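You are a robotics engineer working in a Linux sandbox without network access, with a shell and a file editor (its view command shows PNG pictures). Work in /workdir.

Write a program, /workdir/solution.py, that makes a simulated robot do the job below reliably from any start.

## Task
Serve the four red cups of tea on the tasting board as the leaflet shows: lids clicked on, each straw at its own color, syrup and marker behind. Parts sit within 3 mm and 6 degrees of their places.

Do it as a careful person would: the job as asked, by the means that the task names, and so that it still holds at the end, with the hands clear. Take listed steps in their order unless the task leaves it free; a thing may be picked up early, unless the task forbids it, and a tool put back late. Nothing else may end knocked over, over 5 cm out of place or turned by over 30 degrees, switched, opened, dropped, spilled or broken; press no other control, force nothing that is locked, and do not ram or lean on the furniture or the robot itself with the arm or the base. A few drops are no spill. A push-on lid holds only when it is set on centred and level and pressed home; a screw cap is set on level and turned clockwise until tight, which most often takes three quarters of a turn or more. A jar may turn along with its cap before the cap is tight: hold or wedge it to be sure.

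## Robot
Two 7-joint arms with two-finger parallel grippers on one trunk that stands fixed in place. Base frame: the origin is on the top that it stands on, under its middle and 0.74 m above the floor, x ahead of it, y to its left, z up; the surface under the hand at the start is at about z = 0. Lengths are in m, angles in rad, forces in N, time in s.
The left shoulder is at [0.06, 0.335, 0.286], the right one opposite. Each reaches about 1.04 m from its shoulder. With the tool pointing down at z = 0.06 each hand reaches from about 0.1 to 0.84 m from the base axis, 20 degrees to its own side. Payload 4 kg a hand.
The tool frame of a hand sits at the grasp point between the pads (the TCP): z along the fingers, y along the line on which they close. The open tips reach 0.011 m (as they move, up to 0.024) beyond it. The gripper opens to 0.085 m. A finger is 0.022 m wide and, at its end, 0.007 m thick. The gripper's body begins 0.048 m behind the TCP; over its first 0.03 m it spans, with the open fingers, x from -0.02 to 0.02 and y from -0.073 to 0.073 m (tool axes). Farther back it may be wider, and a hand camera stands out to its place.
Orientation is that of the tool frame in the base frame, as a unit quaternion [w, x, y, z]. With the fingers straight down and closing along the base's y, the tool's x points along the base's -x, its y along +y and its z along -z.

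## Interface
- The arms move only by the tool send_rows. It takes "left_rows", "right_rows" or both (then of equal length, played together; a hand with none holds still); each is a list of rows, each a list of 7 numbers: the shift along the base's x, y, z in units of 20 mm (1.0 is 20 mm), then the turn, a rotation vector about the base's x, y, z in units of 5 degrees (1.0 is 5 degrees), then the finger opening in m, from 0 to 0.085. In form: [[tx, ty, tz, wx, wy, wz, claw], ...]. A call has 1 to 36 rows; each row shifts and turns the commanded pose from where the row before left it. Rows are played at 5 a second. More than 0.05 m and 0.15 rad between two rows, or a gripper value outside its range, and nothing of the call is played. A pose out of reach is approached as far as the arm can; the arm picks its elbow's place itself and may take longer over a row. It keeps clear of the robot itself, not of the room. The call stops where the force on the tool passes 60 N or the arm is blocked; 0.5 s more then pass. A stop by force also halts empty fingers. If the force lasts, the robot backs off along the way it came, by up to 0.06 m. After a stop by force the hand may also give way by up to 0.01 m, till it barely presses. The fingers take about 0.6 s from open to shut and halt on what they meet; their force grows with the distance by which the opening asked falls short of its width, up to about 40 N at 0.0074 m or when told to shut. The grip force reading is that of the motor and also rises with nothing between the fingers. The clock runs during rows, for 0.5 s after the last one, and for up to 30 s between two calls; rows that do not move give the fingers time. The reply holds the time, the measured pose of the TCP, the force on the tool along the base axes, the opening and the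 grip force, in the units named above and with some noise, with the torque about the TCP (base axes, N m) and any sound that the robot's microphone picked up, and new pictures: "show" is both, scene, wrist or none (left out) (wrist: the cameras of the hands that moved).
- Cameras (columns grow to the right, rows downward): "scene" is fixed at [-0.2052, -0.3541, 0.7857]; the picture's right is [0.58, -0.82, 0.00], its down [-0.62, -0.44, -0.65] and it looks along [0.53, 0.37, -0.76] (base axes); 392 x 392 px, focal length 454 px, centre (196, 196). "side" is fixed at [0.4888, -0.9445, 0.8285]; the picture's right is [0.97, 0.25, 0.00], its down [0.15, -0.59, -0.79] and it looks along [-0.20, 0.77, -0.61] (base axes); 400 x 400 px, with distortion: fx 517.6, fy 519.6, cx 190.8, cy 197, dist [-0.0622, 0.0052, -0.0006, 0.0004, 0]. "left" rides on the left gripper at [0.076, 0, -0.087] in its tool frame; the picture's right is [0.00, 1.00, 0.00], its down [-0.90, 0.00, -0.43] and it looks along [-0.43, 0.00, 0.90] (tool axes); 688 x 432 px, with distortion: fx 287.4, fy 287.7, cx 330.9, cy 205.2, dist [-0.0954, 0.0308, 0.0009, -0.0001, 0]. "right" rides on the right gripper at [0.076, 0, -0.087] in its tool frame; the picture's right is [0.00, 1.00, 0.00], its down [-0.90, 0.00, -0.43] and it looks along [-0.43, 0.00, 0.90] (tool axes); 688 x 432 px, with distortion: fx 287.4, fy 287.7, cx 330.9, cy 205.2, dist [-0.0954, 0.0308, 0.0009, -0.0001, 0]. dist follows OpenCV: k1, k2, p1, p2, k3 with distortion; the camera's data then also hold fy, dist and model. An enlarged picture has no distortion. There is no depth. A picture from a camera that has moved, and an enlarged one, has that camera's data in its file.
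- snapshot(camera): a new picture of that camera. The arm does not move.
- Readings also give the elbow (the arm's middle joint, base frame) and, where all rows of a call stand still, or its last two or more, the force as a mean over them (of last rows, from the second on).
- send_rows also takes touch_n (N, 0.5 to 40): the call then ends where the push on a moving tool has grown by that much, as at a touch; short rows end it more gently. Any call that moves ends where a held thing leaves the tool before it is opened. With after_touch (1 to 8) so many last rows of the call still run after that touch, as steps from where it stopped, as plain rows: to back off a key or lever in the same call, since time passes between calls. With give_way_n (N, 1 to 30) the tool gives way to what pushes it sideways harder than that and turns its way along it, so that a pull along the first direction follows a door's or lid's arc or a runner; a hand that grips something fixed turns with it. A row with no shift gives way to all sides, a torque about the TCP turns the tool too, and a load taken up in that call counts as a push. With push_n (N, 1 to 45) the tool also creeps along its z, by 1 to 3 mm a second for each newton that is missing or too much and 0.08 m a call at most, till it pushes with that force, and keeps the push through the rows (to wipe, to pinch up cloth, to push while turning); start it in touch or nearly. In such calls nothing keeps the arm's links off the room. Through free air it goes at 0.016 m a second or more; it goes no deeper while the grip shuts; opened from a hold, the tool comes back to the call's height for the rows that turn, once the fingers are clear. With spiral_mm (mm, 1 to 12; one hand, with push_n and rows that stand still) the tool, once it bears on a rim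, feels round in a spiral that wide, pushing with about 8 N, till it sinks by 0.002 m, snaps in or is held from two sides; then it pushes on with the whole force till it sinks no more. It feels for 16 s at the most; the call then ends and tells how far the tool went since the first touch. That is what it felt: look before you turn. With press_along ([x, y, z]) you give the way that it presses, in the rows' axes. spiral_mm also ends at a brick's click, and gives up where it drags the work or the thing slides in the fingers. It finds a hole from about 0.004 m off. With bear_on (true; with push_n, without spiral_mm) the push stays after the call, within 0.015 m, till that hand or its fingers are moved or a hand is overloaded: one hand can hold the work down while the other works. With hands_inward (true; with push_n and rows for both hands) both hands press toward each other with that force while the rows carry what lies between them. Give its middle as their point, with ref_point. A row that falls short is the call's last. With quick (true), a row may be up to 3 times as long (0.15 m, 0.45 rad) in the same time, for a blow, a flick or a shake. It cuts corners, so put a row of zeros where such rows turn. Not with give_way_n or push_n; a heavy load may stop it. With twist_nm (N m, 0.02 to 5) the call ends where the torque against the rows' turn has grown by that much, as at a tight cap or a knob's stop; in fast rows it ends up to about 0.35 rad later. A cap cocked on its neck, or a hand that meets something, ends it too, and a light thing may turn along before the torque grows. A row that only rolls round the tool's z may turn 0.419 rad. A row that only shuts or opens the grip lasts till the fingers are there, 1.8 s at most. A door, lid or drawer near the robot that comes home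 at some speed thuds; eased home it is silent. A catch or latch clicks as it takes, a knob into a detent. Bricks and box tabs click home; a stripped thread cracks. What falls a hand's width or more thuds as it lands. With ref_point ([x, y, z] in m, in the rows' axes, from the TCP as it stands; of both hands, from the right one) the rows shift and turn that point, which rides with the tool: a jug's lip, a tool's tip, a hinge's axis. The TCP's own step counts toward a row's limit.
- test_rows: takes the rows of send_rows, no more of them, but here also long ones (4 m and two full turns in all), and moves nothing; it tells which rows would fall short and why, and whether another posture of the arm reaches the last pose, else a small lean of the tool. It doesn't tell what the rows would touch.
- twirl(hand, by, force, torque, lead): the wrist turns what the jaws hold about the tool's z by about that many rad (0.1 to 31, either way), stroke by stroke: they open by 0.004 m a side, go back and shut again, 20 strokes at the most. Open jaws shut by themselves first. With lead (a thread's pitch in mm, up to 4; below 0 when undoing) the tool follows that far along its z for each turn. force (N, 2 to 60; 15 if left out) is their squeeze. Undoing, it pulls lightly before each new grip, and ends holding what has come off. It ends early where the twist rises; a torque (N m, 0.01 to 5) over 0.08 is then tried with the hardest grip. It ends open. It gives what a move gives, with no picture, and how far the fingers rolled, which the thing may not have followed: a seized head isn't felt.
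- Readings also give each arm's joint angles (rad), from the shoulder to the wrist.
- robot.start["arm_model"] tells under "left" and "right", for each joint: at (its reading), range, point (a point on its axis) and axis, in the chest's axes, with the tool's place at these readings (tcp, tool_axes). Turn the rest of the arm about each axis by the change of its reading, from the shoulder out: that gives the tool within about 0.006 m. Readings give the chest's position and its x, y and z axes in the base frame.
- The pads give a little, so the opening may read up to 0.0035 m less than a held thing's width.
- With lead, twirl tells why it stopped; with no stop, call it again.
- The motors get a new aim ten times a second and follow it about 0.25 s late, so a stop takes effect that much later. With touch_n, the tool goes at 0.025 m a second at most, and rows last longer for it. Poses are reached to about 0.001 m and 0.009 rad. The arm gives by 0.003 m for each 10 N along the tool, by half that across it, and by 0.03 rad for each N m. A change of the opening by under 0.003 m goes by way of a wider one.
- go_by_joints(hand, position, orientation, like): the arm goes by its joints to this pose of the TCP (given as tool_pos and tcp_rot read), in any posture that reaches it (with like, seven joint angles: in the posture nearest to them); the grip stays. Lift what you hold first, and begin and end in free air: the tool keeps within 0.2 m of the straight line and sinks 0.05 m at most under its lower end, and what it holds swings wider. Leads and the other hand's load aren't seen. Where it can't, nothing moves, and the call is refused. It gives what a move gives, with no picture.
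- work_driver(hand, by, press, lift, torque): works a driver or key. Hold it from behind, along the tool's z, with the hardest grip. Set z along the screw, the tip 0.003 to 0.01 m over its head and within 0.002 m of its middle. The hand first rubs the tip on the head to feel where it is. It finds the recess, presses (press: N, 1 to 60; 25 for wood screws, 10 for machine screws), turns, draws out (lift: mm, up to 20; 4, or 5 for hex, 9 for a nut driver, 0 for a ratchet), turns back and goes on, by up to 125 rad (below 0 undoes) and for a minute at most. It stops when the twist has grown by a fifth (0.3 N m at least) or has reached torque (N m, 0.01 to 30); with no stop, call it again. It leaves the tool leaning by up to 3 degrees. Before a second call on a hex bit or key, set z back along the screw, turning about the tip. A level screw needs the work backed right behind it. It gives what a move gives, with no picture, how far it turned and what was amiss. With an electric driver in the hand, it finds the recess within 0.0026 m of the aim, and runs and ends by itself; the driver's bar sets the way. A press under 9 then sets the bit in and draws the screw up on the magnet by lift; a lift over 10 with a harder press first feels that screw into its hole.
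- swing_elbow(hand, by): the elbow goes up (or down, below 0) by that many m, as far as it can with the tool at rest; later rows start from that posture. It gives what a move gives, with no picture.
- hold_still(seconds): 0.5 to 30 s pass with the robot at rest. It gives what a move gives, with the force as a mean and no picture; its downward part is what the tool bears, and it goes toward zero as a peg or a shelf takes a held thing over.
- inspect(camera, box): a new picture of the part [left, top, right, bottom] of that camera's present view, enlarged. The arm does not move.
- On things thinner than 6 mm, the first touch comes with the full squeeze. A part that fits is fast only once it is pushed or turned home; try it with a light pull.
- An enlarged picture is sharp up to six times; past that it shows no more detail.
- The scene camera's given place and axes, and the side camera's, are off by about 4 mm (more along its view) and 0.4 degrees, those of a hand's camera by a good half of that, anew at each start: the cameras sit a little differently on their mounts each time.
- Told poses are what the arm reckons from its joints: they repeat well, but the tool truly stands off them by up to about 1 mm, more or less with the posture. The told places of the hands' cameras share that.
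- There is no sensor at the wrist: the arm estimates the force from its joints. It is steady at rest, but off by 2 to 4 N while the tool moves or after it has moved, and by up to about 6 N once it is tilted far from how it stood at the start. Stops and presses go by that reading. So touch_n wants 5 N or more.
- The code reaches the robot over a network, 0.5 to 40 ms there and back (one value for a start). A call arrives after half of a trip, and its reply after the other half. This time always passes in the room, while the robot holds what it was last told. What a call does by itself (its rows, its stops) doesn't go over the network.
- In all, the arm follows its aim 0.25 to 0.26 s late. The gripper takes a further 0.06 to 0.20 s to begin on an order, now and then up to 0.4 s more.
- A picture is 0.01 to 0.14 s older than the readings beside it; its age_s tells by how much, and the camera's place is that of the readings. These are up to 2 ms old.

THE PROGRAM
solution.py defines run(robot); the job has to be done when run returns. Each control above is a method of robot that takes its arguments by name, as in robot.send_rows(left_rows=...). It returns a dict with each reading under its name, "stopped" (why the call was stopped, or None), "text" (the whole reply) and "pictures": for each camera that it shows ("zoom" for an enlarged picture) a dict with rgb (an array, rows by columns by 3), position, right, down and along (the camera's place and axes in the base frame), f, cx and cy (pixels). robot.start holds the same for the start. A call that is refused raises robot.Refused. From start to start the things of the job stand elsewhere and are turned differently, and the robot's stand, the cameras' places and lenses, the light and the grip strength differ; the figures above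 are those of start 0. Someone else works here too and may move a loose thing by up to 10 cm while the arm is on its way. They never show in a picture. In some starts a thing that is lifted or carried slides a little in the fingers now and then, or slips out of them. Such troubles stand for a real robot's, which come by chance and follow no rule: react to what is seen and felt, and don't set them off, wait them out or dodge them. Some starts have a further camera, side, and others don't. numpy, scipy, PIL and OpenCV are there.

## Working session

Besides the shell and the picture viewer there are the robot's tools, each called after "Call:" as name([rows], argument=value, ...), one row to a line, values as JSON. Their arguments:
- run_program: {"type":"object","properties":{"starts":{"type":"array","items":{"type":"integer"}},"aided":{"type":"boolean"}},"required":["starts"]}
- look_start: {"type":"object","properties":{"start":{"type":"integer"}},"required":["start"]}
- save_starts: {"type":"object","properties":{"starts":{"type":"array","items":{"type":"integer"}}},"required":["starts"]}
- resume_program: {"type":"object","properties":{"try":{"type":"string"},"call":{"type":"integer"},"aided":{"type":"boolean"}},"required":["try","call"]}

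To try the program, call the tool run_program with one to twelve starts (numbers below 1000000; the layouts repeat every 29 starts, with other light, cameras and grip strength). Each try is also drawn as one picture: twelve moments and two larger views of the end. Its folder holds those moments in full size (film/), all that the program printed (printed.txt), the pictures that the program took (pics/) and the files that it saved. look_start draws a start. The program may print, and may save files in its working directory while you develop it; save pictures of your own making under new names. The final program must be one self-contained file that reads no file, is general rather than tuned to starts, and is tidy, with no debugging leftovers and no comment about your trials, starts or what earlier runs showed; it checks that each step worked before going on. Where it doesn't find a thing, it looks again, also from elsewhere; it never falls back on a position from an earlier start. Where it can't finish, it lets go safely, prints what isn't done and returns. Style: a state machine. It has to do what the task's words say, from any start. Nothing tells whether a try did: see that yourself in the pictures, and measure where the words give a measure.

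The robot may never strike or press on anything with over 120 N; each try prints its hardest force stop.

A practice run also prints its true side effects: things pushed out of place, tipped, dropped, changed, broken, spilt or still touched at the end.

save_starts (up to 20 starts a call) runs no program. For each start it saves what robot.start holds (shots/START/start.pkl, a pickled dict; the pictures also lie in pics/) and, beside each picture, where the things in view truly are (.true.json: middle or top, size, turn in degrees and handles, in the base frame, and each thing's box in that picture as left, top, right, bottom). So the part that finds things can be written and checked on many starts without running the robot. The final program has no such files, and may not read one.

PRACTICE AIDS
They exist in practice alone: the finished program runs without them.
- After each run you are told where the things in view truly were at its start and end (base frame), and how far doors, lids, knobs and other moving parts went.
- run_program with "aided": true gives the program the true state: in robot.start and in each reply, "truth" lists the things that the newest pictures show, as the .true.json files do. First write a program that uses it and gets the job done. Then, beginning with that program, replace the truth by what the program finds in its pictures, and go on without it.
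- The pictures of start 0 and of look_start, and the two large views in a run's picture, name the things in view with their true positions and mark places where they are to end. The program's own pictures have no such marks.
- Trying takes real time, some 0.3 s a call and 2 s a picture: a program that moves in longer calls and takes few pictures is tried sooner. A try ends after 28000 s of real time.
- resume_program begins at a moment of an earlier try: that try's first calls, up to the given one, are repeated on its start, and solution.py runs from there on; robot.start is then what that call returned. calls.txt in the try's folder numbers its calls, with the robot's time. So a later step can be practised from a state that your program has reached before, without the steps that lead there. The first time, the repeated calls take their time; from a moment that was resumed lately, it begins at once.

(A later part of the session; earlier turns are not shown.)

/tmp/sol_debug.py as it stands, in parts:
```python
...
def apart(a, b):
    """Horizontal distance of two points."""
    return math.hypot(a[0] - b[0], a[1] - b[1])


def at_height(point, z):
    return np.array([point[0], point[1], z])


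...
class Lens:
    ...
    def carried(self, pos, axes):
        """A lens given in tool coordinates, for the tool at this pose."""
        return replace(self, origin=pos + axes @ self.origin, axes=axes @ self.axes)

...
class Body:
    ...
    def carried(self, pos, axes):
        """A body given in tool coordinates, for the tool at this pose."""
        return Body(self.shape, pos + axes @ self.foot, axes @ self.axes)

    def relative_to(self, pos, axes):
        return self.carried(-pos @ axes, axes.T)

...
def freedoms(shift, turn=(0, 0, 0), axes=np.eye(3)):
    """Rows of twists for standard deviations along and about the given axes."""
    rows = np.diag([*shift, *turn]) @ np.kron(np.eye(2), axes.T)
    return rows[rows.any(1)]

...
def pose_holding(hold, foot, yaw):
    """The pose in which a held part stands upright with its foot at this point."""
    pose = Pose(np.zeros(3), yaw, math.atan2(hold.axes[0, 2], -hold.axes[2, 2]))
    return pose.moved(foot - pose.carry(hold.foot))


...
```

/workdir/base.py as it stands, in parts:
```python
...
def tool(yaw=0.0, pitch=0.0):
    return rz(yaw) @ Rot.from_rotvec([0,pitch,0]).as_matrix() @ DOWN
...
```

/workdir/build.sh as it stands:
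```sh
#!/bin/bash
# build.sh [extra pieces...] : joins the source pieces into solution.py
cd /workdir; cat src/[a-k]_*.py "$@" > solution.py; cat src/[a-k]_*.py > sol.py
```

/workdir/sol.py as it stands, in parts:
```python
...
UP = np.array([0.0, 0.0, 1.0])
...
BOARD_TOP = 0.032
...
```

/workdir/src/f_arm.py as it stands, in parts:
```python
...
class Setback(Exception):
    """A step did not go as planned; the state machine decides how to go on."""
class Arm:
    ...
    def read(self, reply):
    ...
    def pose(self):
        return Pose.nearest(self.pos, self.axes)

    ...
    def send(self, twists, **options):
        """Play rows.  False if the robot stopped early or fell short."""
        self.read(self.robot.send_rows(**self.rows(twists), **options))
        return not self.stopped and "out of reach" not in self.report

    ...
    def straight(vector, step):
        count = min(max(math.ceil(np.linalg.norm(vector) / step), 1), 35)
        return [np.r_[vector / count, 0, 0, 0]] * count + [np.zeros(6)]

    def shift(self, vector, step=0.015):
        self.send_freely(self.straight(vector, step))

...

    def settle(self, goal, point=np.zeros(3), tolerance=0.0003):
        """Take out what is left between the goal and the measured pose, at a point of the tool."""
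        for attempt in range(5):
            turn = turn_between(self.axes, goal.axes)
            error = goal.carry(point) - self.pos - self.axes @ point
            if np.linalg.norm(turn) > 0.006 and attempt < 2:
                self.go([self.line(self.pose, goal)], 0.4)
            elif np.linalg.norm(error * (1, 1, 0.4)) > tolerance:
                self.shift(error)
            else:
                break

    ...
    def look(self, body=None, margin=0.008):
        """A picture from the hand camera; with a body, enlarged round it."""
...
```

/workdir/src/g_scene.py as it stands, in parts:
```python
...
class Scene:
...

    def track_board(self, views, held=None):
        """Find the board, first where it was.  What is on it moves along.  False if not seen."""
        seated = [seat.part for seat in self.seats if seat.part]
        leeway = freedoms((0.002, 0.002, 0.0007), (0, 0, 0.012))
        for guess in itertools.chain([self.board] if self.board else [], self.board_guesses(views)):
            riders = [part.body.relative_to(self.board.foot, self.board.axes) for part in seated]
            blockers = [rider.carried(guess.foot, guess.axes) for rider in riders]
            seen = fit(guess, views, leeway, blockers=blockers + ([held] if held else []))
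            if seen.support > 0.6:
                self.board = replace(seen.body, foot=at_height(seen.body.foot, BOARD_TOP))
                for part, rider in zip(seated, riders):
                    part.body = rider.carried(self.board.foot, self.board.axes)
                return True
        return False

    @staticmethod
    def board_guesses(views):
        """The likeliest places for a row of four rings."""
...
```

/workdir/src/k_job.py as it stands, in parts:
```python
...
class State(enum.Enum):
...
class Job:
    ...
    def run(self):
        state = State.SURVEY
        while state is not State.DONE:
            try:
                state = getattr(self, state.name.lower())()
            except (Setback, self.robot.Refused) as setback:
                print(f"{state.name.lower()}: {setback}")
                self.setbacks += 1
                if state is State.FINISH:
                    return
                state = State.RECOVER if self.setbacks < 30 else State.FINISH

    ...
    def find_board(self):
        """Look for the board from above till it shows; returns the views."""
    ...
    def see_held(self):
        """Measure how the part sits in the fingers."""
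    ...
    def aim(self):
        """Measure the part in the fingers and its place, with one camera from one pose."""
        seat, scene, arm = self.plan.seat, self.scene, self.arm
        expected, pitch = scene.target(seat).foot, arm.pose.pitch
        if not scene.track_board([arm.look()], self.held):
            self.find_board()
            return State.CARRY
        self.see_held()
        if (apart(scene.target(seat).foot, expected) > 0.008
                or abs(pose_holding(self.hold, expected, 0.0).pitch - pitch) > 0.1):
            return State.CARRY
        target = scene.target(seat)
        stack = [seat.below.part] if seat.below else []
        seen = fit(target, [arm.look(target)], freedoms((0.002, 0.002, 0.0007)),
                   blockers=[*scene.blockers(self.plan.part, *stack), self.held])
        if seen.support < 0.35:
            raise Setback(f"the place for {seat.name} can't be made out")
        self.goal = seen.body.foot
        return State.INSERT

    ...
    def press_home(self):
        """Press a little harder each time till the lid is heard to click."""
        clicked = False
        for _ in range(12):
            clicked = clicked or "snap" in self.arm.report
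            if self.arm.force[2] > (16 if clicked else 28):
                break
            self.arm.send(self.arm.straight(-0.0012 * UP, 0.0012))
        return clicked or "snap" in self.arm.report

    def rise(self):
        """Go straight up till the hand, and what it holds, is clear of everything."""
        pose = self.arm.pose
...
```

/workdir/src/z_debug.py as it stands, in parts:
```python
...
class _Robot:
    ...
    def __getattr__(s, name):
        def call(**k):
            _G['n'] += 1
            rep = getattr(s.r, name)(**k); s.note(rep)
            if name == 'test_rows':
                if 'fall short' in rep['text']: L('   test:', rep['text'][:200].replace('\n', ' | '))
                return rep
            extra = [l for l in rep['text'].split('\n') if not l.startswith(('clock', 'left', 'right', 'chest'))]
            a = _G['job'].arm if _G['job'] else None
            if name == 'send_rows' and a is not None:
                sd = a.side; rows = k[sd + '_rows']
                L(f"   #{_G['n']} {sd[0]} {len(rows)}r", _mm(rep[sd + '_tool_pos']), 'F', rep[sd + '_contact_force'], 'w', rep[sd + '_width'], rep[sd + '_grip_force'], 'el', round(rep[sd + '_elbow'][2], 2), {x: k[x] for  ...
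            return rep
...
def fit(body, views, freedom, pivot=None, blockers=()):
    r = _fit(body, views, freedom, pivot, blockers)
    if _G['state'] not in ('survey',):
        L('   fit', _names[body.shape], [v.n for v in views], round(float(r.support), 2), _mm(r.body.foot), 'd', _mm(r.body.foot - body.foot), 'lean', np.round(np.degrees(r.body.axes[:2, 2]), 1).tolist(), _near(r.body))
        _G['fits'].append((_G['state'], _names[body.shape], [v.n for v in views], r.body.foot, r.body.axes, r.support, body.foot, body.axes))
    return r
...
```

```bash
cd /workdir && sed 's/  */ /g' runs/015_start0/log.txt | sed "s/'touch_n': 6/T/" | awk -F' F ' '{print $1}' | cut -c1-110
```

```text
l at [249. 500.5 349.7] e [-1. 0.5 -0.3] [-1. 1. -1.]
r at [200. -0.9 200.2] e [ 0. -0.9 0.2] [-2. -1. 1.]
r at [200. -0.9 200.1] e [ 0. -0.9 0.1] [-1. -3. -1.]
r at [200. -0.9 200.1] e [ 0. -0.9 0.1] [-1. -3. -1.]
r at [200. -0.9 200.1] e [ 0. -0.9 0.1] [-1. -3. -1.]
r at [200. -0.9 200.1] e [ 0. -0.9 0.1] [-1. -3. -1.]
r at [200. -0.9 200.1] e [ 0. -0.9 0.1] [-1. -3. -1.]
r at [200. -0.9 200.1] e [ 0. -0.9 0.1] [-1. -3. -1.]
r still at [200. -0.9 200.1] e [ 0. -0.9 0.1] [-1. -3. -1.]
r still at [200. -0.9 200.1] e [ 0. -0.9 0.1] [-1. -3. -1.]
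r still at [200. -0.9 200.1] e [ 0. -0.9 0.1] [-1. -3. -1.]
r at [200. -1. 196.3] e [ 0. -1. 0.3] [-1. -3. -1.]
r at [200. -0.7 192.7] e [ 0. -0.7 0.7] [-1. -3. -1.]
r at [200.1 -0.9 188.8] e [ 0.1 -0.9 0.8] [-1. -3. -1.]
r at [200.2 -1. 185. ] e [ 0.2 -1. 1. ] [-1. -3. -1.]
r at [200.2 -1. 185. ] e [ 0.1 -0.9 1. ] [-1. -3. -1.]
r at [200.2 -1. 185.1] e [-0.3 -1. 1.1] [-1. -3. -1.]
r at [200.2 -1. 185.1] e [ 0.1 -1.2 1.1] [-1. -3. -1.]
r at [201.1 -0.3 185. ] e [ 0.2 -1.1 1. ] [-1. -3. -1.]
r at [201. -0.3 185. ] e [ 0.5 -0.3 1. ] [-1. -3. -1.]
r at [200.2 -0.9 185. ] e [ 0.1 -0.9 1. ] [-1. -3. -1.]
r at [198.8 -0.7 185.1] e [ 0.1 -0.6 1.1] [-1. -3. -1.]
r at [197.9 -1.2 185.1] e [-0.1 -0.7 1.1] [-1. -3. -1.]
r at [198. -1.1 185.1] e [ 0.3 -0.4 1.1] [-1. -3. -1.]
r at [198. -1.2 185.1] e [ 0.1 -1.1 1.1] [-1. -3. -1.]
r {T} at [198.3 -1.3 178.6] e [ 0.4 -1.2 0.6] [-1. -3. -1.]
r {T} at [198.3 -1.2 172.7] e [ 0.4 -1.1 0.7] [-1. -3. -1.]
r {T} at [197.8 -1.5 167. ] e [-0.1 -1.4 1. ] [ 1. -2. -1.]
r {T} at [198.1 -0.9 160.6] e [ 0.2 -0.8 0.6] [ 1. -2. -1.]
r at [198.1 -0.8 159.7] e [ 0.2 -0.7 0.7] [-1. -3. -1.]
r at [197.9 -0.8 158.6] e [-0. -0.7 0.6] [-1. -3. -1.]
r at [198.2 -0.5 157.6] e [ 0.3 -0.4 0.6] [-1. -3. -1.]
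r at [198. -0.7 156.5] e [ 0.1 -0.6 0.5] [-1. -3. -1.]
r at [198.1 -1. 155.5] e [ 0.2 -0.9 0.5] [-1. -3. -1.]
r at [197.8 -0.9 154.3] e [-0.1 -0.8 0.3] [-1. -3. -1.]
r at [198.1 -0.7 148.9] e [ 0.2 -0.6 0.9] [-1. -3. -1.]
r at [198. -0.8 142.8] e [ 0.1 -0.7 0.8] [ 1. -2. -1.]
r at [198.1 -1.3 137. ] e [ 0.2 -1.2 1. ] [-1. -3. -1.]
r at [197.9 -0.4 130.8] e [-0. -0.3 0.8] [ 1. -2. -1.]
r at [ 250.2 -151.4 201. ] e [ 0.2 -1.4 1. ] [ 0. 0. -2.]
r at [ 250.1 -151.3 201.1] e [ 0.1 -1.3 1.1] [-2. 1. -2.]
r at [ 250.1 -151.3 201. ] e [ 0.1 -1.3 1. ] [-2. 1. -2.]
r at [ 250.1 -151.3 201. ] e [ 0.1 -1.3 1. ] [-2. 1. -2.]
r at [ 250.1 -151.3 201. ] e [ 0.1 -1.3 1. ] [-2. 1. -2.]
r at [ 250.1 -151.3 201. ] e [ 0.1 -1.3 1. ] [-2. 1. -2.]
r at [ 250.1 -151.3 201. ] e [ 0.1 -1.3 1. ] [-2. 1. -2.]
r still at [ 250.1 -151.3 201. ] e [ 0.1 -1.3 1. ] [-2. 1. -2.]
r still at [ 250.1 -151.3 201. ] e [ 0.1 -1.3 1. ] [-2. 1. -2.]
r still at [ 250.1 -151.3 201. ] e [ 0.1 -1.3 1. ] [-2. 1. -2.]
r at [ 250.8 -151.1 197.1] e [ 0.8 -1.1 1.1] [-2. 1. -2.]
r at [ 250.9 -150.9 193. ] e [ 0.9 -0.9 1. ] [-2. 1. -2.]
r at [ 250.1 -151.1 189.1] e [ 0.1 -1.1 1.1] [-2. 1. -2.]
r at [ 250.3 -151.2 185.3] e [ 0.3 -1.2 1.3] [-2. 1. -2.]
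r at [ 250.4 -151.2 185.4] e [ 0.5 -2. 1.4] [-2. 1. -2.]
r at [ 249.8 -150.1 185.4] e [ 0.3 -1.1 1.4] [-2. 1. -2.]
r at [ 250.3 -149.7 185.3] e [ 0.2 -0.8 1.3] [-2. 1. -3.]
r at [ 249.5 -150.4 185.4] e [-0.1 -0.9 1.4] [-2. 1. -2.]
r at [ 249.5 -150.3 185.3] e [ 0.2 -1. 1.3] [-2. 1. -2.]
r at [ 249.5 -150.3 185.3] e [ 0.8 -0.8 1.3] [-2. 1. -2.]
r at [ 249.5 -150.3 185.3] e [ 0.9 -1.2 1.3] [-2. 1. -2.]
r at [ 249.5 -150.3 185.3] e [ 0.7 -1.4 1.3] [-2. 1. -2.]
r at [ 248.8 -149.5 185.3] e [ 0.4 -0.5 1.3] [-2. 1. -2.]
r at [ 248.8 -149.5 185.3] e [-0.1 -1.4 1.3] [-2. 1. -2.]
r {T} at [ 249. -149.5 179.7] e [ 0.1 -1.4 1.7] [-2. 1. -2.]
r {T} at [ 249. -149.7 173.4] e [ 0.1 -1.6 1.4] [-2. 1. -2.]
r {T} at [ 249.2 -149.4 166.9] e [ 0.3 -1.3 0.9] [-2. 1. -2.]
r {T} at [ 249.2 -149.5 161.3] e [ 0.3 -1.4 1.3] [-2. 1. -2.]
r at [ 249.2 -149.5 160.3] e [ 0.3 -1.4 1.3] [-2. 1. -2.]
r at [ 249.3 -149.4 159.2] e [ 0.4 -1.3 1.2] [-2. 1. -2.]
r at [ 249.3 -149.3 158.3] e [ 0.4 -1.2 1.3] [-2. 1. -2.]
r at [ 249.1 -149.4 156.9] e [ 0.2 -1.3 0.9] [-2. 1. -2.]
r at [ 248.9 -149.5 156.1] e [ 0. -1.4 1.1] [-2. 1. -2.]
r at [ 248.9 -149.5 154.9] e [ 0. -1.4 0.9] [-2. 1. -2.]
r at [ 249.4 -149.3 149.8] e [ 0.5 -1.2 1.8] [-2. 1. -2.]
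r at [ 249.4 -149.3 143.4] e [ 0.5 -1.2 1.4] [-2. 1. -2.]
r at [ 249.4 -149.3 137.4] e [ 0.5 -1.2 1.4] [-2. 1. -2.]
r at [ 249. -148.8 131.6] e [ 0.1 -0.7 1.6] [-2. 1. -2.]
```

```bash
cd /workdir && python3 - <<'E'
import re
def sub(path, old, new):
    s=open(path).read(); assert s.count(old)==1, (path, old[:60], s.count(old)); open(path,'w').write(s.replace(old,new))
sub('src/f_arm.py','''    def settle(self, goal, point=np.zeros(3), tolerance=0.0003):
        """Take out what is left between the goal and the measured pose, at a point of the tool."""
''','''    def settle(self, goal, point=np.zeros(3), tolerance=0.0004):
        """Close in on the goal at a point of the tool; the joints stick, so small steps are cut."""
''')
sub('src/f_arm.py','''                self.shift(error)
''','''                self.shift(error * (0.6 if np.linalg.norm(error) < 0.002 else 1.0))
''')
sub('src/g_scene.py','''    def track_board(self, views, held=None):
        """Find the board, first where it was.  What is on it moves along.  False if not seen."""
        seated = [seat.part for seat in self.seats if seat.part]
        leeway = freedoms((0.002, 0.002, 0.0007), (0, 0, 0.012))
        for guess in itertools.chain([self.board] if self.board else [], self.board_guesses(views)):
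            riders = [part.body.relative_to(self.board.foot, self.board.axes) for part in seated]
            blockers = [rider.carried(guess.foot, guess.axes) for rider in riders]
            seen = fit(guess, views, leeway, blockers=blockers + ([held] if held else []))
            if seen.support > 0.6:
                self.board = replace(seen.body, foot=at_height(seen.body.foot, BOARD_TOP))
                for part, rider in zip(seated, riders):
                    part.body = rider.carried(self.board.foot, self.board.axes)
                return True
        return False
''','''    def riders(self, board):
        """Where the seated parts would be with the board at this place."""
        return {seat.part: seat.part.body.relative_to(self.board.foot, self.board.axes)
                .carried(board.foot, board.axes) for seat in self.seats if seat.part}

    def fit_board(self, guess, views, held):
        return fit(guess, views, freedoms((0.002, 0.002, 0.0007), (0, 0, 0.012)),
                   blockers=[*self.riders(guess).values(), *([held] if held else [])])

    def track_board(self, views, held=None):
        """Find the board, first where it was.  What is on it moves along.  False if not seen."""
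        for guess in itertools.chain([self.board] if self.board else [], self.board_guesses(views)):
            seen = self.fit_board(guess, views, held)
            if seen.support > 0.5:
                board = replace(seen.body, foot=at_height(seen.body.foot, BOARD_TOP))
                for part, body in self.riders(board).items():
                    part.body = body
                self.board = board
                return True
        return False
''')
sub('src/k_job.py','''        expected, pitch = scene.target(seat).foot, arm.pose.pitch
        if not scene.track_board([arm.look()], self.held):
            self.find_board()
            return State.CARRY
        self.see_held()
        if (apart(scene.target(seat).foot, expected) > 0.008
                or abs(pose_holding(self.hold, expected, 0.0).pitch - pitch) > 0.1):
            return State.CARRY
        target = scene.target(seat)
        stack = [seat.below.part] if seat.below else []
        seen = fit(target, [arm.look(target)], freedoms((0.002, 0.002, 0.0007)),
                   blockers=[*scene.blockers(self.plan.part, *stack), self.held])
        if seen.support < 0.35:
            raise Setback(f"the place for {seat.name} can't be made out")
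''','''        self.see_held()
        if abs(pose_holding(self.hold, arm.pos, 0.0).pitch - arm.pose.pitch) > 0.1:
            return State.CARRY
        target = scene.target(seat)
        stack = [seat.below.part] if seat.below else []
        seen = fit(target, [arm.look(target)], freedoms((0.002, 0.002, 0.0007)),
                   blockers=[*scene.blockers(self.plan.part, *stack), self.held])
        if seen.support < 0.35:
            self.find_board()
            raise Setback(f"the place for {seat.name} was not where it had been")
''')
sub('src/k_job.py','''        clicked = False
        for _ in range(12):
            clicked = clicked or "snap" in self.arm.report
            if self.arm.force[2] > (16 if clicked else 28):
                break
            self.arm.send(self.arm.straight(-0.0012 * UP, 0.0012))
        return clicked or "snap" in self.arm.report
''','''        for _ in range(12):
            clicked = "snap" in self.arm.report
            if self.arm.force[2] > (12 if clicked else 26):
                return clicked
            self.arm.send(self.arm.straight(-0.001 * UP, 0.001))
            if clicked:
                return True
        return False
''')
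sub('src/k_job.py','''        while state is not State.DONE:
            try:
''','''        for step in itertools.count():
            if state is State.DONE:
                return
            if step > 190:
                state = State.FINISH
            try:
''')
sub('src/k_job.py','self.setbacks < 30','self.setbacks < 10')
sub('src/z_debug.py','''            _G['n'] += 1
''','''            _G['n'] += 1
            if _G['n'] > 1000: raise RuntimeError('call cap')
''')
E
./build.sh src/z_debug.py; python3 -c "import solution"
```

```text
(no output)
```

Call:
run_program(starts=[0,1,2,3], aided=true)

```text
start 0: the program ran to its end; ended at 567 s after 403 calls; force stops 0; side effects: none; picture: runs/016_start0/film.png
truly, at the start (base frame, m): tasting board middle [0.223, 0.005, 0.016], turned -89.0 degrees; sample cup middle [0.385, 0.218, 0.049], turned -90.0 degrees; reusable straw middle [0.395, -0.18, 0.055], turned -90.0 degrees; sample cup middle [0.385, 0.143, 0.049], turned -90.0 degrees; reusable straw middle [0.395, -0.108, 0.055], turned -90.0 degrees; sample cup middle [0.385, 0.068, 0.049], turned -90.0 degrees; reusable straw middle [0.395, -0.216, 0.055], turned -90.0 degrees; sample cup middle [0.385, -0.007, 0.049], turned -90.0 degrees; reusable straw middle [0.395, -0.144, 0.055], turned -90.0 degrees; syrup bottle middle [0.239, -0.292, 0.038], turned -80.0 degrees; order marker middle [0.395, -0.252, 0.057], turned -90.0 degrees; cup lid middle [0.138, -0.202, 0.007], turned -91.0 degrees; cup lid middle [0.057, 0.195, 0.007], turned -95.0 degrees; cup lid middle [0.336, -0.244, 0.007], turned -79.0 degrees; cup lid middle [0.217, 0.244, 0.007], turned -62.0 degrees; leaflet middle [0.558, 0.052, 0.133],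 turned -95.0 degrees
truly, at the end (base frame, m): tasting board middle [0.223, 0.005, 0.016], turned -89.0 degrees; sample cup middle [0.196, 0.119, 0.043], turned 149.0 degrees; reusable straw middle [0.196, 0.118, 0.071], turned -180.0 degrees; sample cup middle [0.197, 0.044, 0.043], turned -34.0 degrees; reusable straw middle [0.196, 0.044, 0.071], turned -90.0 degrees; sample cup middle [0.2, -0.033, 0.043], turned -154.0 degrees; reusable straw middle [0.199, -0.033, 0.071], turned 180.0 degrees; sample cup middle [0.199, -0.107, 0.043], turned -30.0 degrees; reusable straw middle [0.199, -0.107, 0.071], turned -180.0 degrees; syrup bottle middle [0.264, 0.08, 0.052], turned -96.0 degrees; order marker middle [0.266, -0.07, 0.06], turned 90.0 degrees; cup lid middle [0.2, -0.033, 0.068], turned -106.0 degrees; cup lid middle [0.197, 0.044, 0.068], turned 99.0 degrees; cup lid middle [0.199, -0.107, 0.068], turned 160.0 degrees; cup lid middle [0.195, 0.119, 0.068], turned 133.0 degrees; thumb knob middle [0.235, 0.581, 0.123], turned -90.0 degrees
calls 403 views 79 clock 567.1 cpu 30 setbacks 0

start 1: the program ran to its end; ended at 486 s after 465 calls; force stops 0; side effects: none; picture: runs/016_start1/film.png
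truly, at the start (base frame, m): tasting board middle [0.193, -0.001, 0.016], turned -83.0 degrees; sample cup middle [0.385, 0.218, 0.049], turned -90.0 degrees; reusable straw middle [0.395, -0.18, 0.055], turned -90.0 degrees; sample cup middle [0.385, 0.143, 0.049], turned -90.0 degrees; reusable straw middle [0.395, -0.108, 0.055], turned -90.0 degrees; sample cup middle [0.385, 0.068, 0.049], turned -90.0 degrees; reusable straw middle [0.395, -0.216, 0.055], turned -90.0 degrees; sample cup middle [0.385, -0.007, 0.049], turned -89.0 degrees; reusable straw middle [0.395, -0.144, 0.055], turned -90.0 degrees; syrup bottle middle [0.194, -0.302, 0.038], turned -90.0 degrees; order marker middle [0.395, -0.252, 0.057], turned -90.0 degrees; cup lid middle [0.185, -0.214, 0.007], turned -99.0 degrees; cup lid middle [0.117, 0.232, 0.007], turned -122.0 degrees; cup lid middle [0.267, -0.245, 0.007], turned 102.0 degrees; cup lid middle [0.261, 0.225, 0.007], turned -73.0 degrees; leaflet middle [0.55, 0.036, 0.133], turned -97.0 degrees
truly, at the end (base frame, m): tasting board middle [0.193, -0.001, 0.016], turned -83.0 degrees; sample cup middle [0.385, 0.218, 0.049], turned -90.0 degrees; reusable straw middle [0.395, -0.18, 0.055], turned -90.0 degrees; sample cup middle [0.164, 0.035, 0.043], turned -94.0 degrees; reusable straw middle [0.164, 0.035, 0.071], turned -90.0 degrees; sample cup middle [0.17, -0.04, 0.043], turned -49.0 degrees; reusable straw middle [0.169, -0.04, 0.071], turned 0.0 degrees; sample cup middle [0.183, -0.116, 0.043], turned -151.0 degrees; reusable straw middle [0.182, -0.116, 0.071], turned -135.0 degrees; order marker middle [0.243, -0.07, 0.06], turned 90.0 degrees; cup lid middle [0.183, -0.116, 0.068], turned -145.0 degrees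; cup lid middle [0.117, 0.232, 0.007], turned -122.0 degrees; cup lid middle [0.17, -0.04, 0.068], turned -153.0 degrees; cup lid middle [0.164, 0.035, 0.068], turned -58.0 degrees; thumb knob middle [0.235, 0.581, 0.123], turned -90.0 degrees; bearing bridge middle [0.235, 0.525, 0.112], turned -90.0 degrees
choose: the left arm has no way there
choose: the left arm has no way there
choose: the left arm has no way there
choose: the left arm has no way there
choose: the left arm has no way there
choose: the left arm has no way there
choose: the left arm has no way there
choose: the left arm has no way there
choose: the left arm has no way there
not done: the cup at green
not done: the lid at green
not done: the green straw
calls 465 views 73 clock 485.7 cpu 36 setbacks 9

start 2: the program ran to its end; ended at 348 s after 723 calls; force stops 0; side effects: none; picture: runs/016_start2/film.png
truly, at the start (base frame, m): tasting board middle [0.29, -0.049, 0.016], turned -93.0 degrees; sample cup middle [0.435, 0.168, 0.049], turned -90.0 degrees; reusable straw middle [0.445, -0.23, 0.055], turned -90.0 degrees; sample cup middle [0.435, 0.093, 0.049], turned -90.0 degrees; reusable straw middle [0.445, -0.158, 0.055], turned -90.0 degrees; sample cup middle [0.435, 0.018, 0.049], turned -90.0 degrees; reusable straw middle [0.445, -0.266, 0.055], turned -90.0 degrees; sample cup middle [0.435, -0.057, 0.049], turned -90.0 degrees; reusable straw middle [0.445, -0.194, 0.055], turned -90.0 degrees; syrup bottle middle [0.203, -0.334, 0.038], turned -135.0 degrees; order marker middle [0.445, -0.302, 0.057], turned -90.0 degrees; cup lid middle [0.245, -0.264, 0.007], turned -94.0 degrees; cup lid middle [0.102, 0.076, 0.007], turned 121.0 degrees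; cup lid middle [0.346, -0.306, 0.007], turned -94.0 degrees; cup lid middle [0.274, 0.197, 0.007], turned -126.0 degrees; leaflet middle [0.618, -0.017, 0.133], turned -89.0 degrees
truly, at the end (base frame, m): tasting board middle [0.29, -0.049, 0.016], turned -93.0 degrees; sample cup middle [0.27, 0.065, 0.043], turned -44.0 degrees; reusable straw middle [0.445, -0.23, 0.055], turned -90.0 degrees; sample cup middle [0.267, -0.01, 0.043], turned -151.0 degrees; reusable straw middle [0.445, -0.158, 0.055], turned -90.0 degrees; sample cup middle [0.264, -0.086, 0.043], turned -107.0 degrees; reusable straw middle [0.445, -0.266, 0.055], turned -90.0 degrees; sample cup middle [0.26, -0.161, 0.043], turned -45.0 degrees; reusable straw middle [0.445, -0.194, 0.055], turned -90.0 degrees; syrup bottle middle [0.203, -0.334, 0.038], turned -135.0 degrees; order marker middle [0.445, -0.302, 0.057], turned -90.0 degrees; cup lid middle [0.26, -0.161, 0.068], turned -109.0 degrees; cup lid middle [0.102, 0.076, 0.007], turned 121.0 degrees; cup lid middle [0.264, -0.086, 0.068], turned -154.0 degrees; cup lid middle [0.274, 0.197, 0.007], turned -126.0 degrees; thumb knob middle [0.285, 0.531, 0.123], turned -90.0 degrees
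approach: the right arm has no way there
approach: the right arm has no way there
search: the right arm stopped: out of reach
search: the right arm has no way there
search: the right arm has no way there
search: the right arm has no way there
search: the right arm has no way there
search: the right arm stopped: out of reach
search: the right arm stopped: out of reach
search: the right arm has no way there
not done: the syrup bottle
not done: the marker
not done: the lid at green
not done: the green straw
not done: the lid at yellow
not done: the yellow straw
not done: the blue straw
not done: the pink straw
finish: the right arm stopped: out of reach
calls 723 views 40 clock 347.6 cpu 33 setbacks 11

start 3: the program ran to its end; ended at 557 s after 411 calls; force stops 0; side effects: none; picture: runs/016_start3/film.png
truly, at the start (base frame, m): tasting board middle [0.302, -0.027, 0.016], turned -88.0 degrees; sample cup middle [0.435, 0.168, 0.049], turned -90.0 degrees; reusable straw middle [0.445, -0.23, 0.055], turned -90.0 degrees; sample cup middle [0.435, 0.093, 0.049], turned -90.0 degrees; reusable straw middle [0.445, -0.158, 0.055], turned -90.0 degrees; sample cup middle [0.435, 0.018, 0.049], turned -90.0 degrees; reusable straw middle [0.445, -0.266, 0.055], turned -90.0 degrees; sample cup middle [0.435, -0.057, 0.049], turned -90.0 degrees; reusable straw middle [0.445, -0.194, 0.055], turned -90.0 degrees; syrup bottle middle [0.308, -0.354, 0.038], turned -84.0 degrees; order marker middle [0.445, -0.302, 0.057], turned -90.0 degrees; cup lid middle [0.159, -0.177, 0.007], turned -108.0 degrees; cup lid middle [0.177, 0.09, 0.007], turned -111.0 degrees; cup lid middle [0.317, -0.283, 0.007], turned -124.0 degrees; cup lid middle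 [0.321, 0.196, 0.007], turned -94.0 degrees; leaflet middle [0.615, -0.006, 0.133], turned -92.0 degrees
truly, at the end (base frame, m): tasting board middle [0.302, -0.027, 0.016], turned -88.0 degrees; sample cup middle [0.272, 0.086, 0.043], turned 16.0 degrees; reusable straw middle [0.272, 0.087, 0.071], turned -24.0 degrees; sample cup middle [0.274, 0.011, 0.043], turned -91.0 degrees; reusable straw middle [0.274, 0.011, 0.071], turned 61.0 degrees; sample cup middle [0.278, -0.065, 0.043], turned -94.0 degrees; reusable straw middle [0.278, -0.065, 0.071], turned 0.0 degrees; sample cup middle [0.28, -0.141, 0.043], turned -152.0 degrees; reusable straw middle [0.28, -0.14, 0.071], turned 0.0 degrees; syrup bottle middle [0.342, 0.048, 0.052], turned -38.0 degrees; order marker middle [0.346, -0.102, 0.06], turned 99.0 degrees; cup lid middle [0.278, -0.065, 0.068], turned -48.0 degrees; cup lid middle [0.274, 0.011, 0.068], turned 130.0 degrees; cup lid middle [0.28, -0.141, 0.068], turned -123.0 degrees; cup lid middle [0.272, 0.086, 0.068], turned -170.0 degrees; bearing bridge middle [0.285, 0.475, 0.112], turned -90.0 degrees
calls 411 views 79 clock 556.7 cpu 33 setbacks 0
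```

```bash
cd /workdir; grep -n -B6 -A3 '!!' runs/016_start1/log.txt | head -50 | tr -d ',' | cut -c1-260; echo; grep -n -m3 -B14 '!!' runs/016_start2/log.txt | tr -d ',' | cut -c1-260 | head -70
```

```text
121- 121.4    test: left hand would fall short: row 13 (row 13: joint 1 at its end (1 is at the shoulder); short by 0.043 m and 0.052 rad; another posture of the arm reaches the last pose)
122- 121.4    test: left hand would fall short: row 13 (row 13: joint 1 at its end (1 is at the shoulder); short by 0.043 m and 0.052 rad; another posture of the arm reaches the last pose)
123- 121.4    test: left hand would fall short: row 13 (row 13: joint 1 at its end (1 is at the shoulder); short by 0.043 m and 0.052 rad; another posture of the arm reaches the last pose)
124- 121.4    test: left hand would fall short: row 13 14 (row 13: joint 1 at its end (1 is at the shoulder); short by 0.044 m and 0.052 rad; another posture of the arm reaches the last pose)
125- 121.4    test: left hand would fall short: row 14 15 (row 14: joint 1 at its end (1 is at the shoulder); short by 0.05 m and 0.035 rad; another posture of the arm reaches the last pose)
126- 121.4    test: left hand would fall short: row 14 15 16 (row 14: joint 1 at its end (1 is at the shoulder); short by 0.056 m and 0.052 rad; another posture of the arm reaches the last pose)
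127: 121.4 !! choose: the left arm has no way there
128- 121.4 RECOVER
129- 123.3    #108 l 1r [163.8 31.9 106.6] F [0.5 1.4 -1.1] w 0.0621 0.0 el 0.66  
130- 123.3 SEARCH
--
143- 128.2    test: left hand would fall short: row 12 (row 12: joint 1 at its end (1 is at the shoulder); short by 0.047 m and 0.122 rad; another posture of the arm reaches the last pose)
144- 128.2    test: left hand would fall short: row 12 (row 12: joint 1 at its end (1 is at the shoulder); short by 0.047 m and 0.122 rad; another posture of the arm reaches the last pose)
145- 128.2    test: left hand would fall short: row 12 (row 12: joint 1 at its end (1 is at the shoulder); short by 0.047 m and 0.122 rad; another posture of the arm reaches the last pose)
146- 128.2    test: left hand would fall short: row 12 13 (row 12: joint 1 at its end (1 is at the shoulder); short by 0.046 m and 0.122 rad; another posture of the arm reaches the last pose)
147- 128.2    test: left hand would fall short: row 13 14 (row 13: joint 1 at its end (1 is at the shoulder); short by 0.051 m and 0.14 rad; another posture of the arm reaches the last pose)
148- 128.2    test: left hand would fall short: row 12 13 14 15 (row 12: joint 1 at its end (1 is at the shoulder); short by 0.01 m and 0.035 rad; another posture of the arm reaches the last pose)
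149: 128.2 !! choose: the left arm has no way there
150- 128.2 RECOVER
151- 130.2    #124 l 1r [443.5 235.2 203.4] F [-0.8 -0.4 -1.5] w 0.0621 0.0 el 0.65  
152- 130.2 SEARCH
--
165- 132.5    test: left hand would fall short: row 12 (row 12: joint 1 at its end (1 is at the shoulder); short by 0.048 m and 0.14 rad; another posture of the arm reaches the last pose)
166- 132.5    test: left hand would fall short: row 12 (row 12: joint 1 at its end (1 is at the shoulder); short by 0.048 m and 0.14 rad; another posture of the arm reaches the last pose)
167- 132.5    test: left hand would fall short: row 12 (row 12: joint 1 at its end (1 is at the shoulder); short by 0.048 m and 0.14 rad; another posture of the arm reaches the last pose)
168- 132.5    test: left hand would fall short: row 12 13 (row 12: joint 1 at its end (1 is at the shoulder); short by 0.049 m and 0.14 rad; another posture of the arm reaches the last pose)
169- 132.5    test: left hand would fall short: row 13 14 (row 13: joint 1 at its end (1 is at the shoulder); short by 0.052 m and 0.14 rad; another posture of the arm reaches the last pose)
170- 132.5    test: left hand would fall short: row 12 13 14 15 (row 12: joint 1 at its end (1 is at the shoulder); short by 0.015 m and 0.052 rad; another posture of the arm reaches the last pose)
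171: 132.5 !! choose: the left arm has no way there
172- 132.5 RECOVER
173- 134.7    #140 l 1r [444.2 235.6 202.6] F [-1.0 1.4 0.9] w 0.0621 0.0 el 0.65  
174- 134.7 SEARCH
--
187- 137.0    test: left hand would fall short: row 12 (row 12: joint 1 at its end (1 is at the shoulder); short by 0.048 m and 0.14 rad; another posture of the arm reaches the last pose)
188- 137.0    test: left hand would fall short: row 12 (row 12: joint 1 at its end (1 is at the shoulder); short by 0.048 m and 0.14 rad; another posture of the arm reaches the last pose)
189- 137.0    test: left hand would fall short: row 12 (row 12: joint 1 at its end (1 is at the shoulder); short by 0.048 m and 0.14 rad; another posture of the arm reaches the last pose)
190- 137.0    test: left hand would fall short: row 12 13 (row 12: joint 1 at its end (1 is at the shoulder); short by 0.048 m and 0.14 rad; another posture of the arm reaches the last pose)
191- 137.0    test: left hand would fall short: row 13 14 (row 13: joint 1 at its end (1 is at the shoulder); short by 0.052 m and 0.14 rad; another posture of the arm reaches the last pose)
192- 137.0    test: left hand would fall short: row 12 13 14 15 (row 12: joint 1 at its end (1 is at the shoulder); short by 0.012 m and 0.052 rad; another posture of the arm reaches the last pose)
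193: 137.0 !! choose: the left arm has no way there
194- 137.0 RECOVER
195- 139.1    #156 l 1r [444.2 236.0 202.3] F [-0.9 -0.8 -0.2] w 0.0621 0.0 el 0.65  
196- 139.1 SEARCH
--
209- 141.4    test: left hand would fall short: row 12 (row 12: joint 1 at its end (1 is at the shoulder); short by 0.048 m and 0.14 rad; another posture of the arm reaches the last pose)
210- 141.4    test: left hand would fall short: row 12 (row 12: joint 1 at its end (1 is at the shoulder); short by 0.048 m and 0.14 rad; another posture of the arm reaches the last pose)
211- 141.4    test: left hand would fall short: row 12 (row 12: joint 1 at its end (1 is at the shoulder); short by 0.048 m and 0.14 rad; another posture of the arm reaches the last pose)
212- 141.4    test: left hand would fall short: row 12 13 (row 12: joint 1 at its end (1 is at the shoulder); short by 0.049 m and 0.14 rad; another posture of the arm reaches the last pose)
213- 141.4    test: left hand would fall short: row 13 14 (row 13: joint 1 at its end (1 is at the shoulder); short by 0.053 m and 0.14 rad; another posture of the arm reaches the last pose)
214- 141.4    test: left hand would fall short: row 12 13 14 15 (row 12: joint 1 at its end (1 is at the shoulder); short by 0.014 m and 0.052 rad; another posture of the arm reaches the last pose)

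258- 225.0    test: right hand would fall short: row 11 12 13 14 15 16 17 (row 11: joint 1 at its end (1 is at the shoulder); short by 0.081 m and 0.052 rad; another posture of the arm reaches the last pose)
259- 225.0    test: right hand would fall short: row 9 10 11 (row 9: joint 1 at its end (1 is at the shoulder); short by 0.084 m and 0.035 rad; another posture of the arm reaches the last pose)
260- 225.0    test: right hand would fall short: row 9 10 11 12 (row 9: joint 1 at its end (1 is at the shoulder); short by 0.078 m and 0.035 rad; another posture of the arm reaches the last pose)
261- 225.0    test: right hand would fall short: row 9 10 11 12 (row 9: joint 1 at its end (1 is at the shoulder); short by 0.074 m and 0.035 rad; another posture of the arm reaches the last pose)
262- 225.0    test: right hand would fall short: row 9 10 11 12 (row 9: joint 1 at its end (1 is at the shoulder); short by 0.068 m and 0.035 rad; another posture of the arm reaches the last pose)
263- 225.0    test: right hand would fall short: row 9 10 11 12 (row 9: joint 1 at its end (1 is at the shoulder); short by 0.063 m and 0.017 rad; another posture of the arm reaches the last pose)
264- 225.0    test: right hand would fall short: row 9 10 11 12 13 (row 9: joint 1 at its end (1 is at the shoulder); short by 0.059 m and 0.017 rad; another posture of the arm reaches the last pose)
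265- 225.0    test: right hand would fall short: row 9 10 11 12 13 (row 9: joint 1 at its end (1 is at the shoulder); short by 0.054 m and 0.017 rad; another posture of the arm reaches the last pose)
266- 225.0    test: right hand would fall short: row 9 10 11 12 13 (row 9: joint 1 at its end (1 is at the shoulder); short by 0.052 m and 0.017 rad; another posture of the arm reaches the last pose)
267- 225.0    test: right hand would fall short: row 11 12 13 14 15 16 (row 11: joint 1 at its end (1 is at the shoulder); short by 0.078 m and 0.035 rad; another posture of the arm reaches the last pose)
268- 225.0    test: right hand would fall short: row 11 12 13 14 15 16 (row 11: joint 1 at its end (1 is at the shoulder); short by 0.077 m and 0.035 rad; another posture of the arm reaches the last pose)
269- 225.0    test: right hand would fall short: row 11 12 13 14 15 16 (row 11: joint 1 at its end (1 is at the shoulder); short by 0.077 m and 0.035 rad; another posture of the arm reaches the last pose)
270- 225.0    test: right hand would fall short: row 11 12 13 14 15 16 (row 11: joint 1 at its end (1 is at the shoulder); short by 0.078 m and 0.035 rad; another posture of the arm reaches the last pose)
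271- 225.0    test: right hand would fall short: row 11 12 13 14 15 16 17 (row 11: joint 1 at its end (1 is at the shoulder); short by 0.081 m and 0.017 rad; another posture of the arm reaches the last pose)
272: 225.0 !! approach: the right arm has no way there
--
378- 307.1    test: right hand would fall short: row 11 12 13 14 (row 11: joint 1 at its end (1 is at the shoulder); short by 0.028 m and 0.052 rad; another posture of the arm reaches the last pose)
379- 307.1    test: right hand would fall short: row 11 12 13 14 (row 11: joint 1 at its end (1 is at the shoulder); short by 0.02 m and 0.035 rad; another posture of the arm reaches the last pose)
380- 307.1    test: right hand would fall short: row 11 12 13 14 (row 11: joint 1 at its end (1 is at the shoulder); short by 0.01 m and 0.017 rad; another posture of the arm reaches the last pose)
381- 307.1    test: right hand would fall short: row 12 13 14 (row 12: joint 1 at its end (1 is at the shoulder); short by 0.103 m and 0.122 rad; another posture of the arm reaches the last pose)
382- 307.1    test: right hand would fall short: row 12 13 14 15 (row 12: joint 1 at its end (1 is at the shoulder); short by 0.095 m and 0.122 rad; another posture of the arm reaches the last pose)
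383- 307.1    test: right hand would fall short: row 12 13 14 15 (row 12: joint 1 at its end (1 is at the shoulder); short by 0.088 m and 0.105 rad; another posture of the arm reaches the last pose)
384- 307.1    test: right hand would fall short: row 12 13 14 15 (row 12: joint 1 at its end (1 is at the shoulder); short by 0.081 m and 0.105 rad; another posture of the arm reaches the last pose)
385- 307.1    test: right hand would fall short: row 12 13 14 15 16 (row 12: joint 1 at its end (1 is at the shoulder); short by 0.075 m and 0.087 rad; another posture of the arm reaches the last pose)
386- 307.1    test: right hand would fall short: row 12 13 14 15 16 (row 12: joint 1 at its end (1 is at the shoulder); short by 0.069 m and 0.087 rad; another posture of the arm reaches the last pose)
387- 307.1    test: right hand would fall short: row 12 13 14 15 16 (row 12: joint 1 at its end (1 is at the shoulder); short by 0.066 m and 0.07 rad; another posture of the arm reaches the last pose)
388- 307.1    test: right hand would fall short: row 12 13 14 15 16 (row 12: joint 1 at its end (1 is at the shoulder); short by 0.063 m and 0.07 rad; another posture of the arm reaches the last pose)
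389- 307.1    test: right hand would fall short: row 12 13 14 15 16 17 (row 12: joint 1 at its end (1 is at the shoulder); short by 0.062 m and 0.07 rad; another posture of the arm reaches the last pose)
390- 307.1    test: right hand would fall short: row 13 14 15 16 17 18 (row 13: joint 1 at its end (1 is at the shoulder); short by 0.063 m and 0.07 rad; another posture of the arm reaches the last pose)
391- 307.1    test: right hand would fall short: row 13 14 15 16 17 18 (row 13: joint 1 at its end (1 is at the shoulder); short by 0.066 m and 0.07 rad; another posture of the arm reaches the last pose)
392: 307.1 !! approach: the right arm has no way there
--
420- 313.0    test: right hand would fall short: row 10 11 12 (row 10: joint 1 at its end (1 is at the shoulder); short by 0.135 m and 0.209 rad; another posture of the arm reaches the last pose)
421- 313.0    test: right hand would fall short: row 10 11 12 (row 10: joint 1 at its end (1 is at the shoulder); short by 0.131 m and 0.209 rad; another posture of the arm reaches the last pose)
422- 313.0    test: right hand would fall short: row 10 11 12 13 (row 10: joint 1 at its end (1 is at the shoulder); short by 0.129 m and 0.192 rad; another posture of the arm reaches the last pose)
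423- 313.0    test: right hand would fall short: row 10 11 12 13 (row 10: joint 1 at its end (1 is at the shoulder); short by 0.128 m and 0.192 rad; another posture of the arm reaches the last pose)
424- 313.0    test: right hand would fall short: row 10 11 12 13 (row 10: joint 1 at its end (1 is at the shoulder); short by 0.129 m and 0.209 rad; another posture of the arm reaches the last pose)
425- 313.0    test: right hand would fall short: row 11 12 13 14 15 (row 11: joint 1 at its end (1 is at the shoulder); short by 0.132 m and 0.209 rad; another posture of the arm reaches the last pose)
426- 313.0    test: right hand would fall short: row 9 10 (row 9: joint 1 at its end (1 is at the shoulder); short by 0.036 m and 0.087 rad; another posture of the arm reaches the last pose)
427- 313.0    test: right hand would fall short: row 9 10 11 (row 9: joint 1 at its end (1 is at the shoulder); short by 0.024 m and 0.07 rad; another posture of the arm reaches the last pose)
428- 313.0    test: right hand would fall short: row 9 10 11 12 (row 9: joint 1 at its end (1 is at the shoulder); short by 0.008 m and 0.017 rad; another posture of the arm reaches the last pose)
429- 313.0    test: right hand would fall short: row 10 11 12 (row 10: joint 1 at its end (1 is at the shoulder); short by 0.137 m and 0.209 rad; another posture of the arm reaches the last pose)
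430- 313.0    test: right hand would fall short: row 10 11 12 (row 10: joint 1 at its end (1 is at the shoulder); short by 0.131 m and 0.192 rad; another posture of the arm reaches the last pose)
431- 313.0    test: right hand would fall short: row 10 11 12 (row 10: joint 1 at its end (1 is at the shoulder); short by 0.127 m and 0.192 rad; another posture of the arm reaches the last pose)
432- 320.1    #386 r 22r [364.1 -198.7 387.8] F [1.2 -0.2 0.9] w 0.0853 0.1 el 0.68  
433- 323.1    #387 r 21r [177.0 -10.7 369.8] F [0.0 0.2 2.0] w 0.0853 0.0 el 0.69  
434: 323.1 !! search: the right arm stopped: out of reach
```

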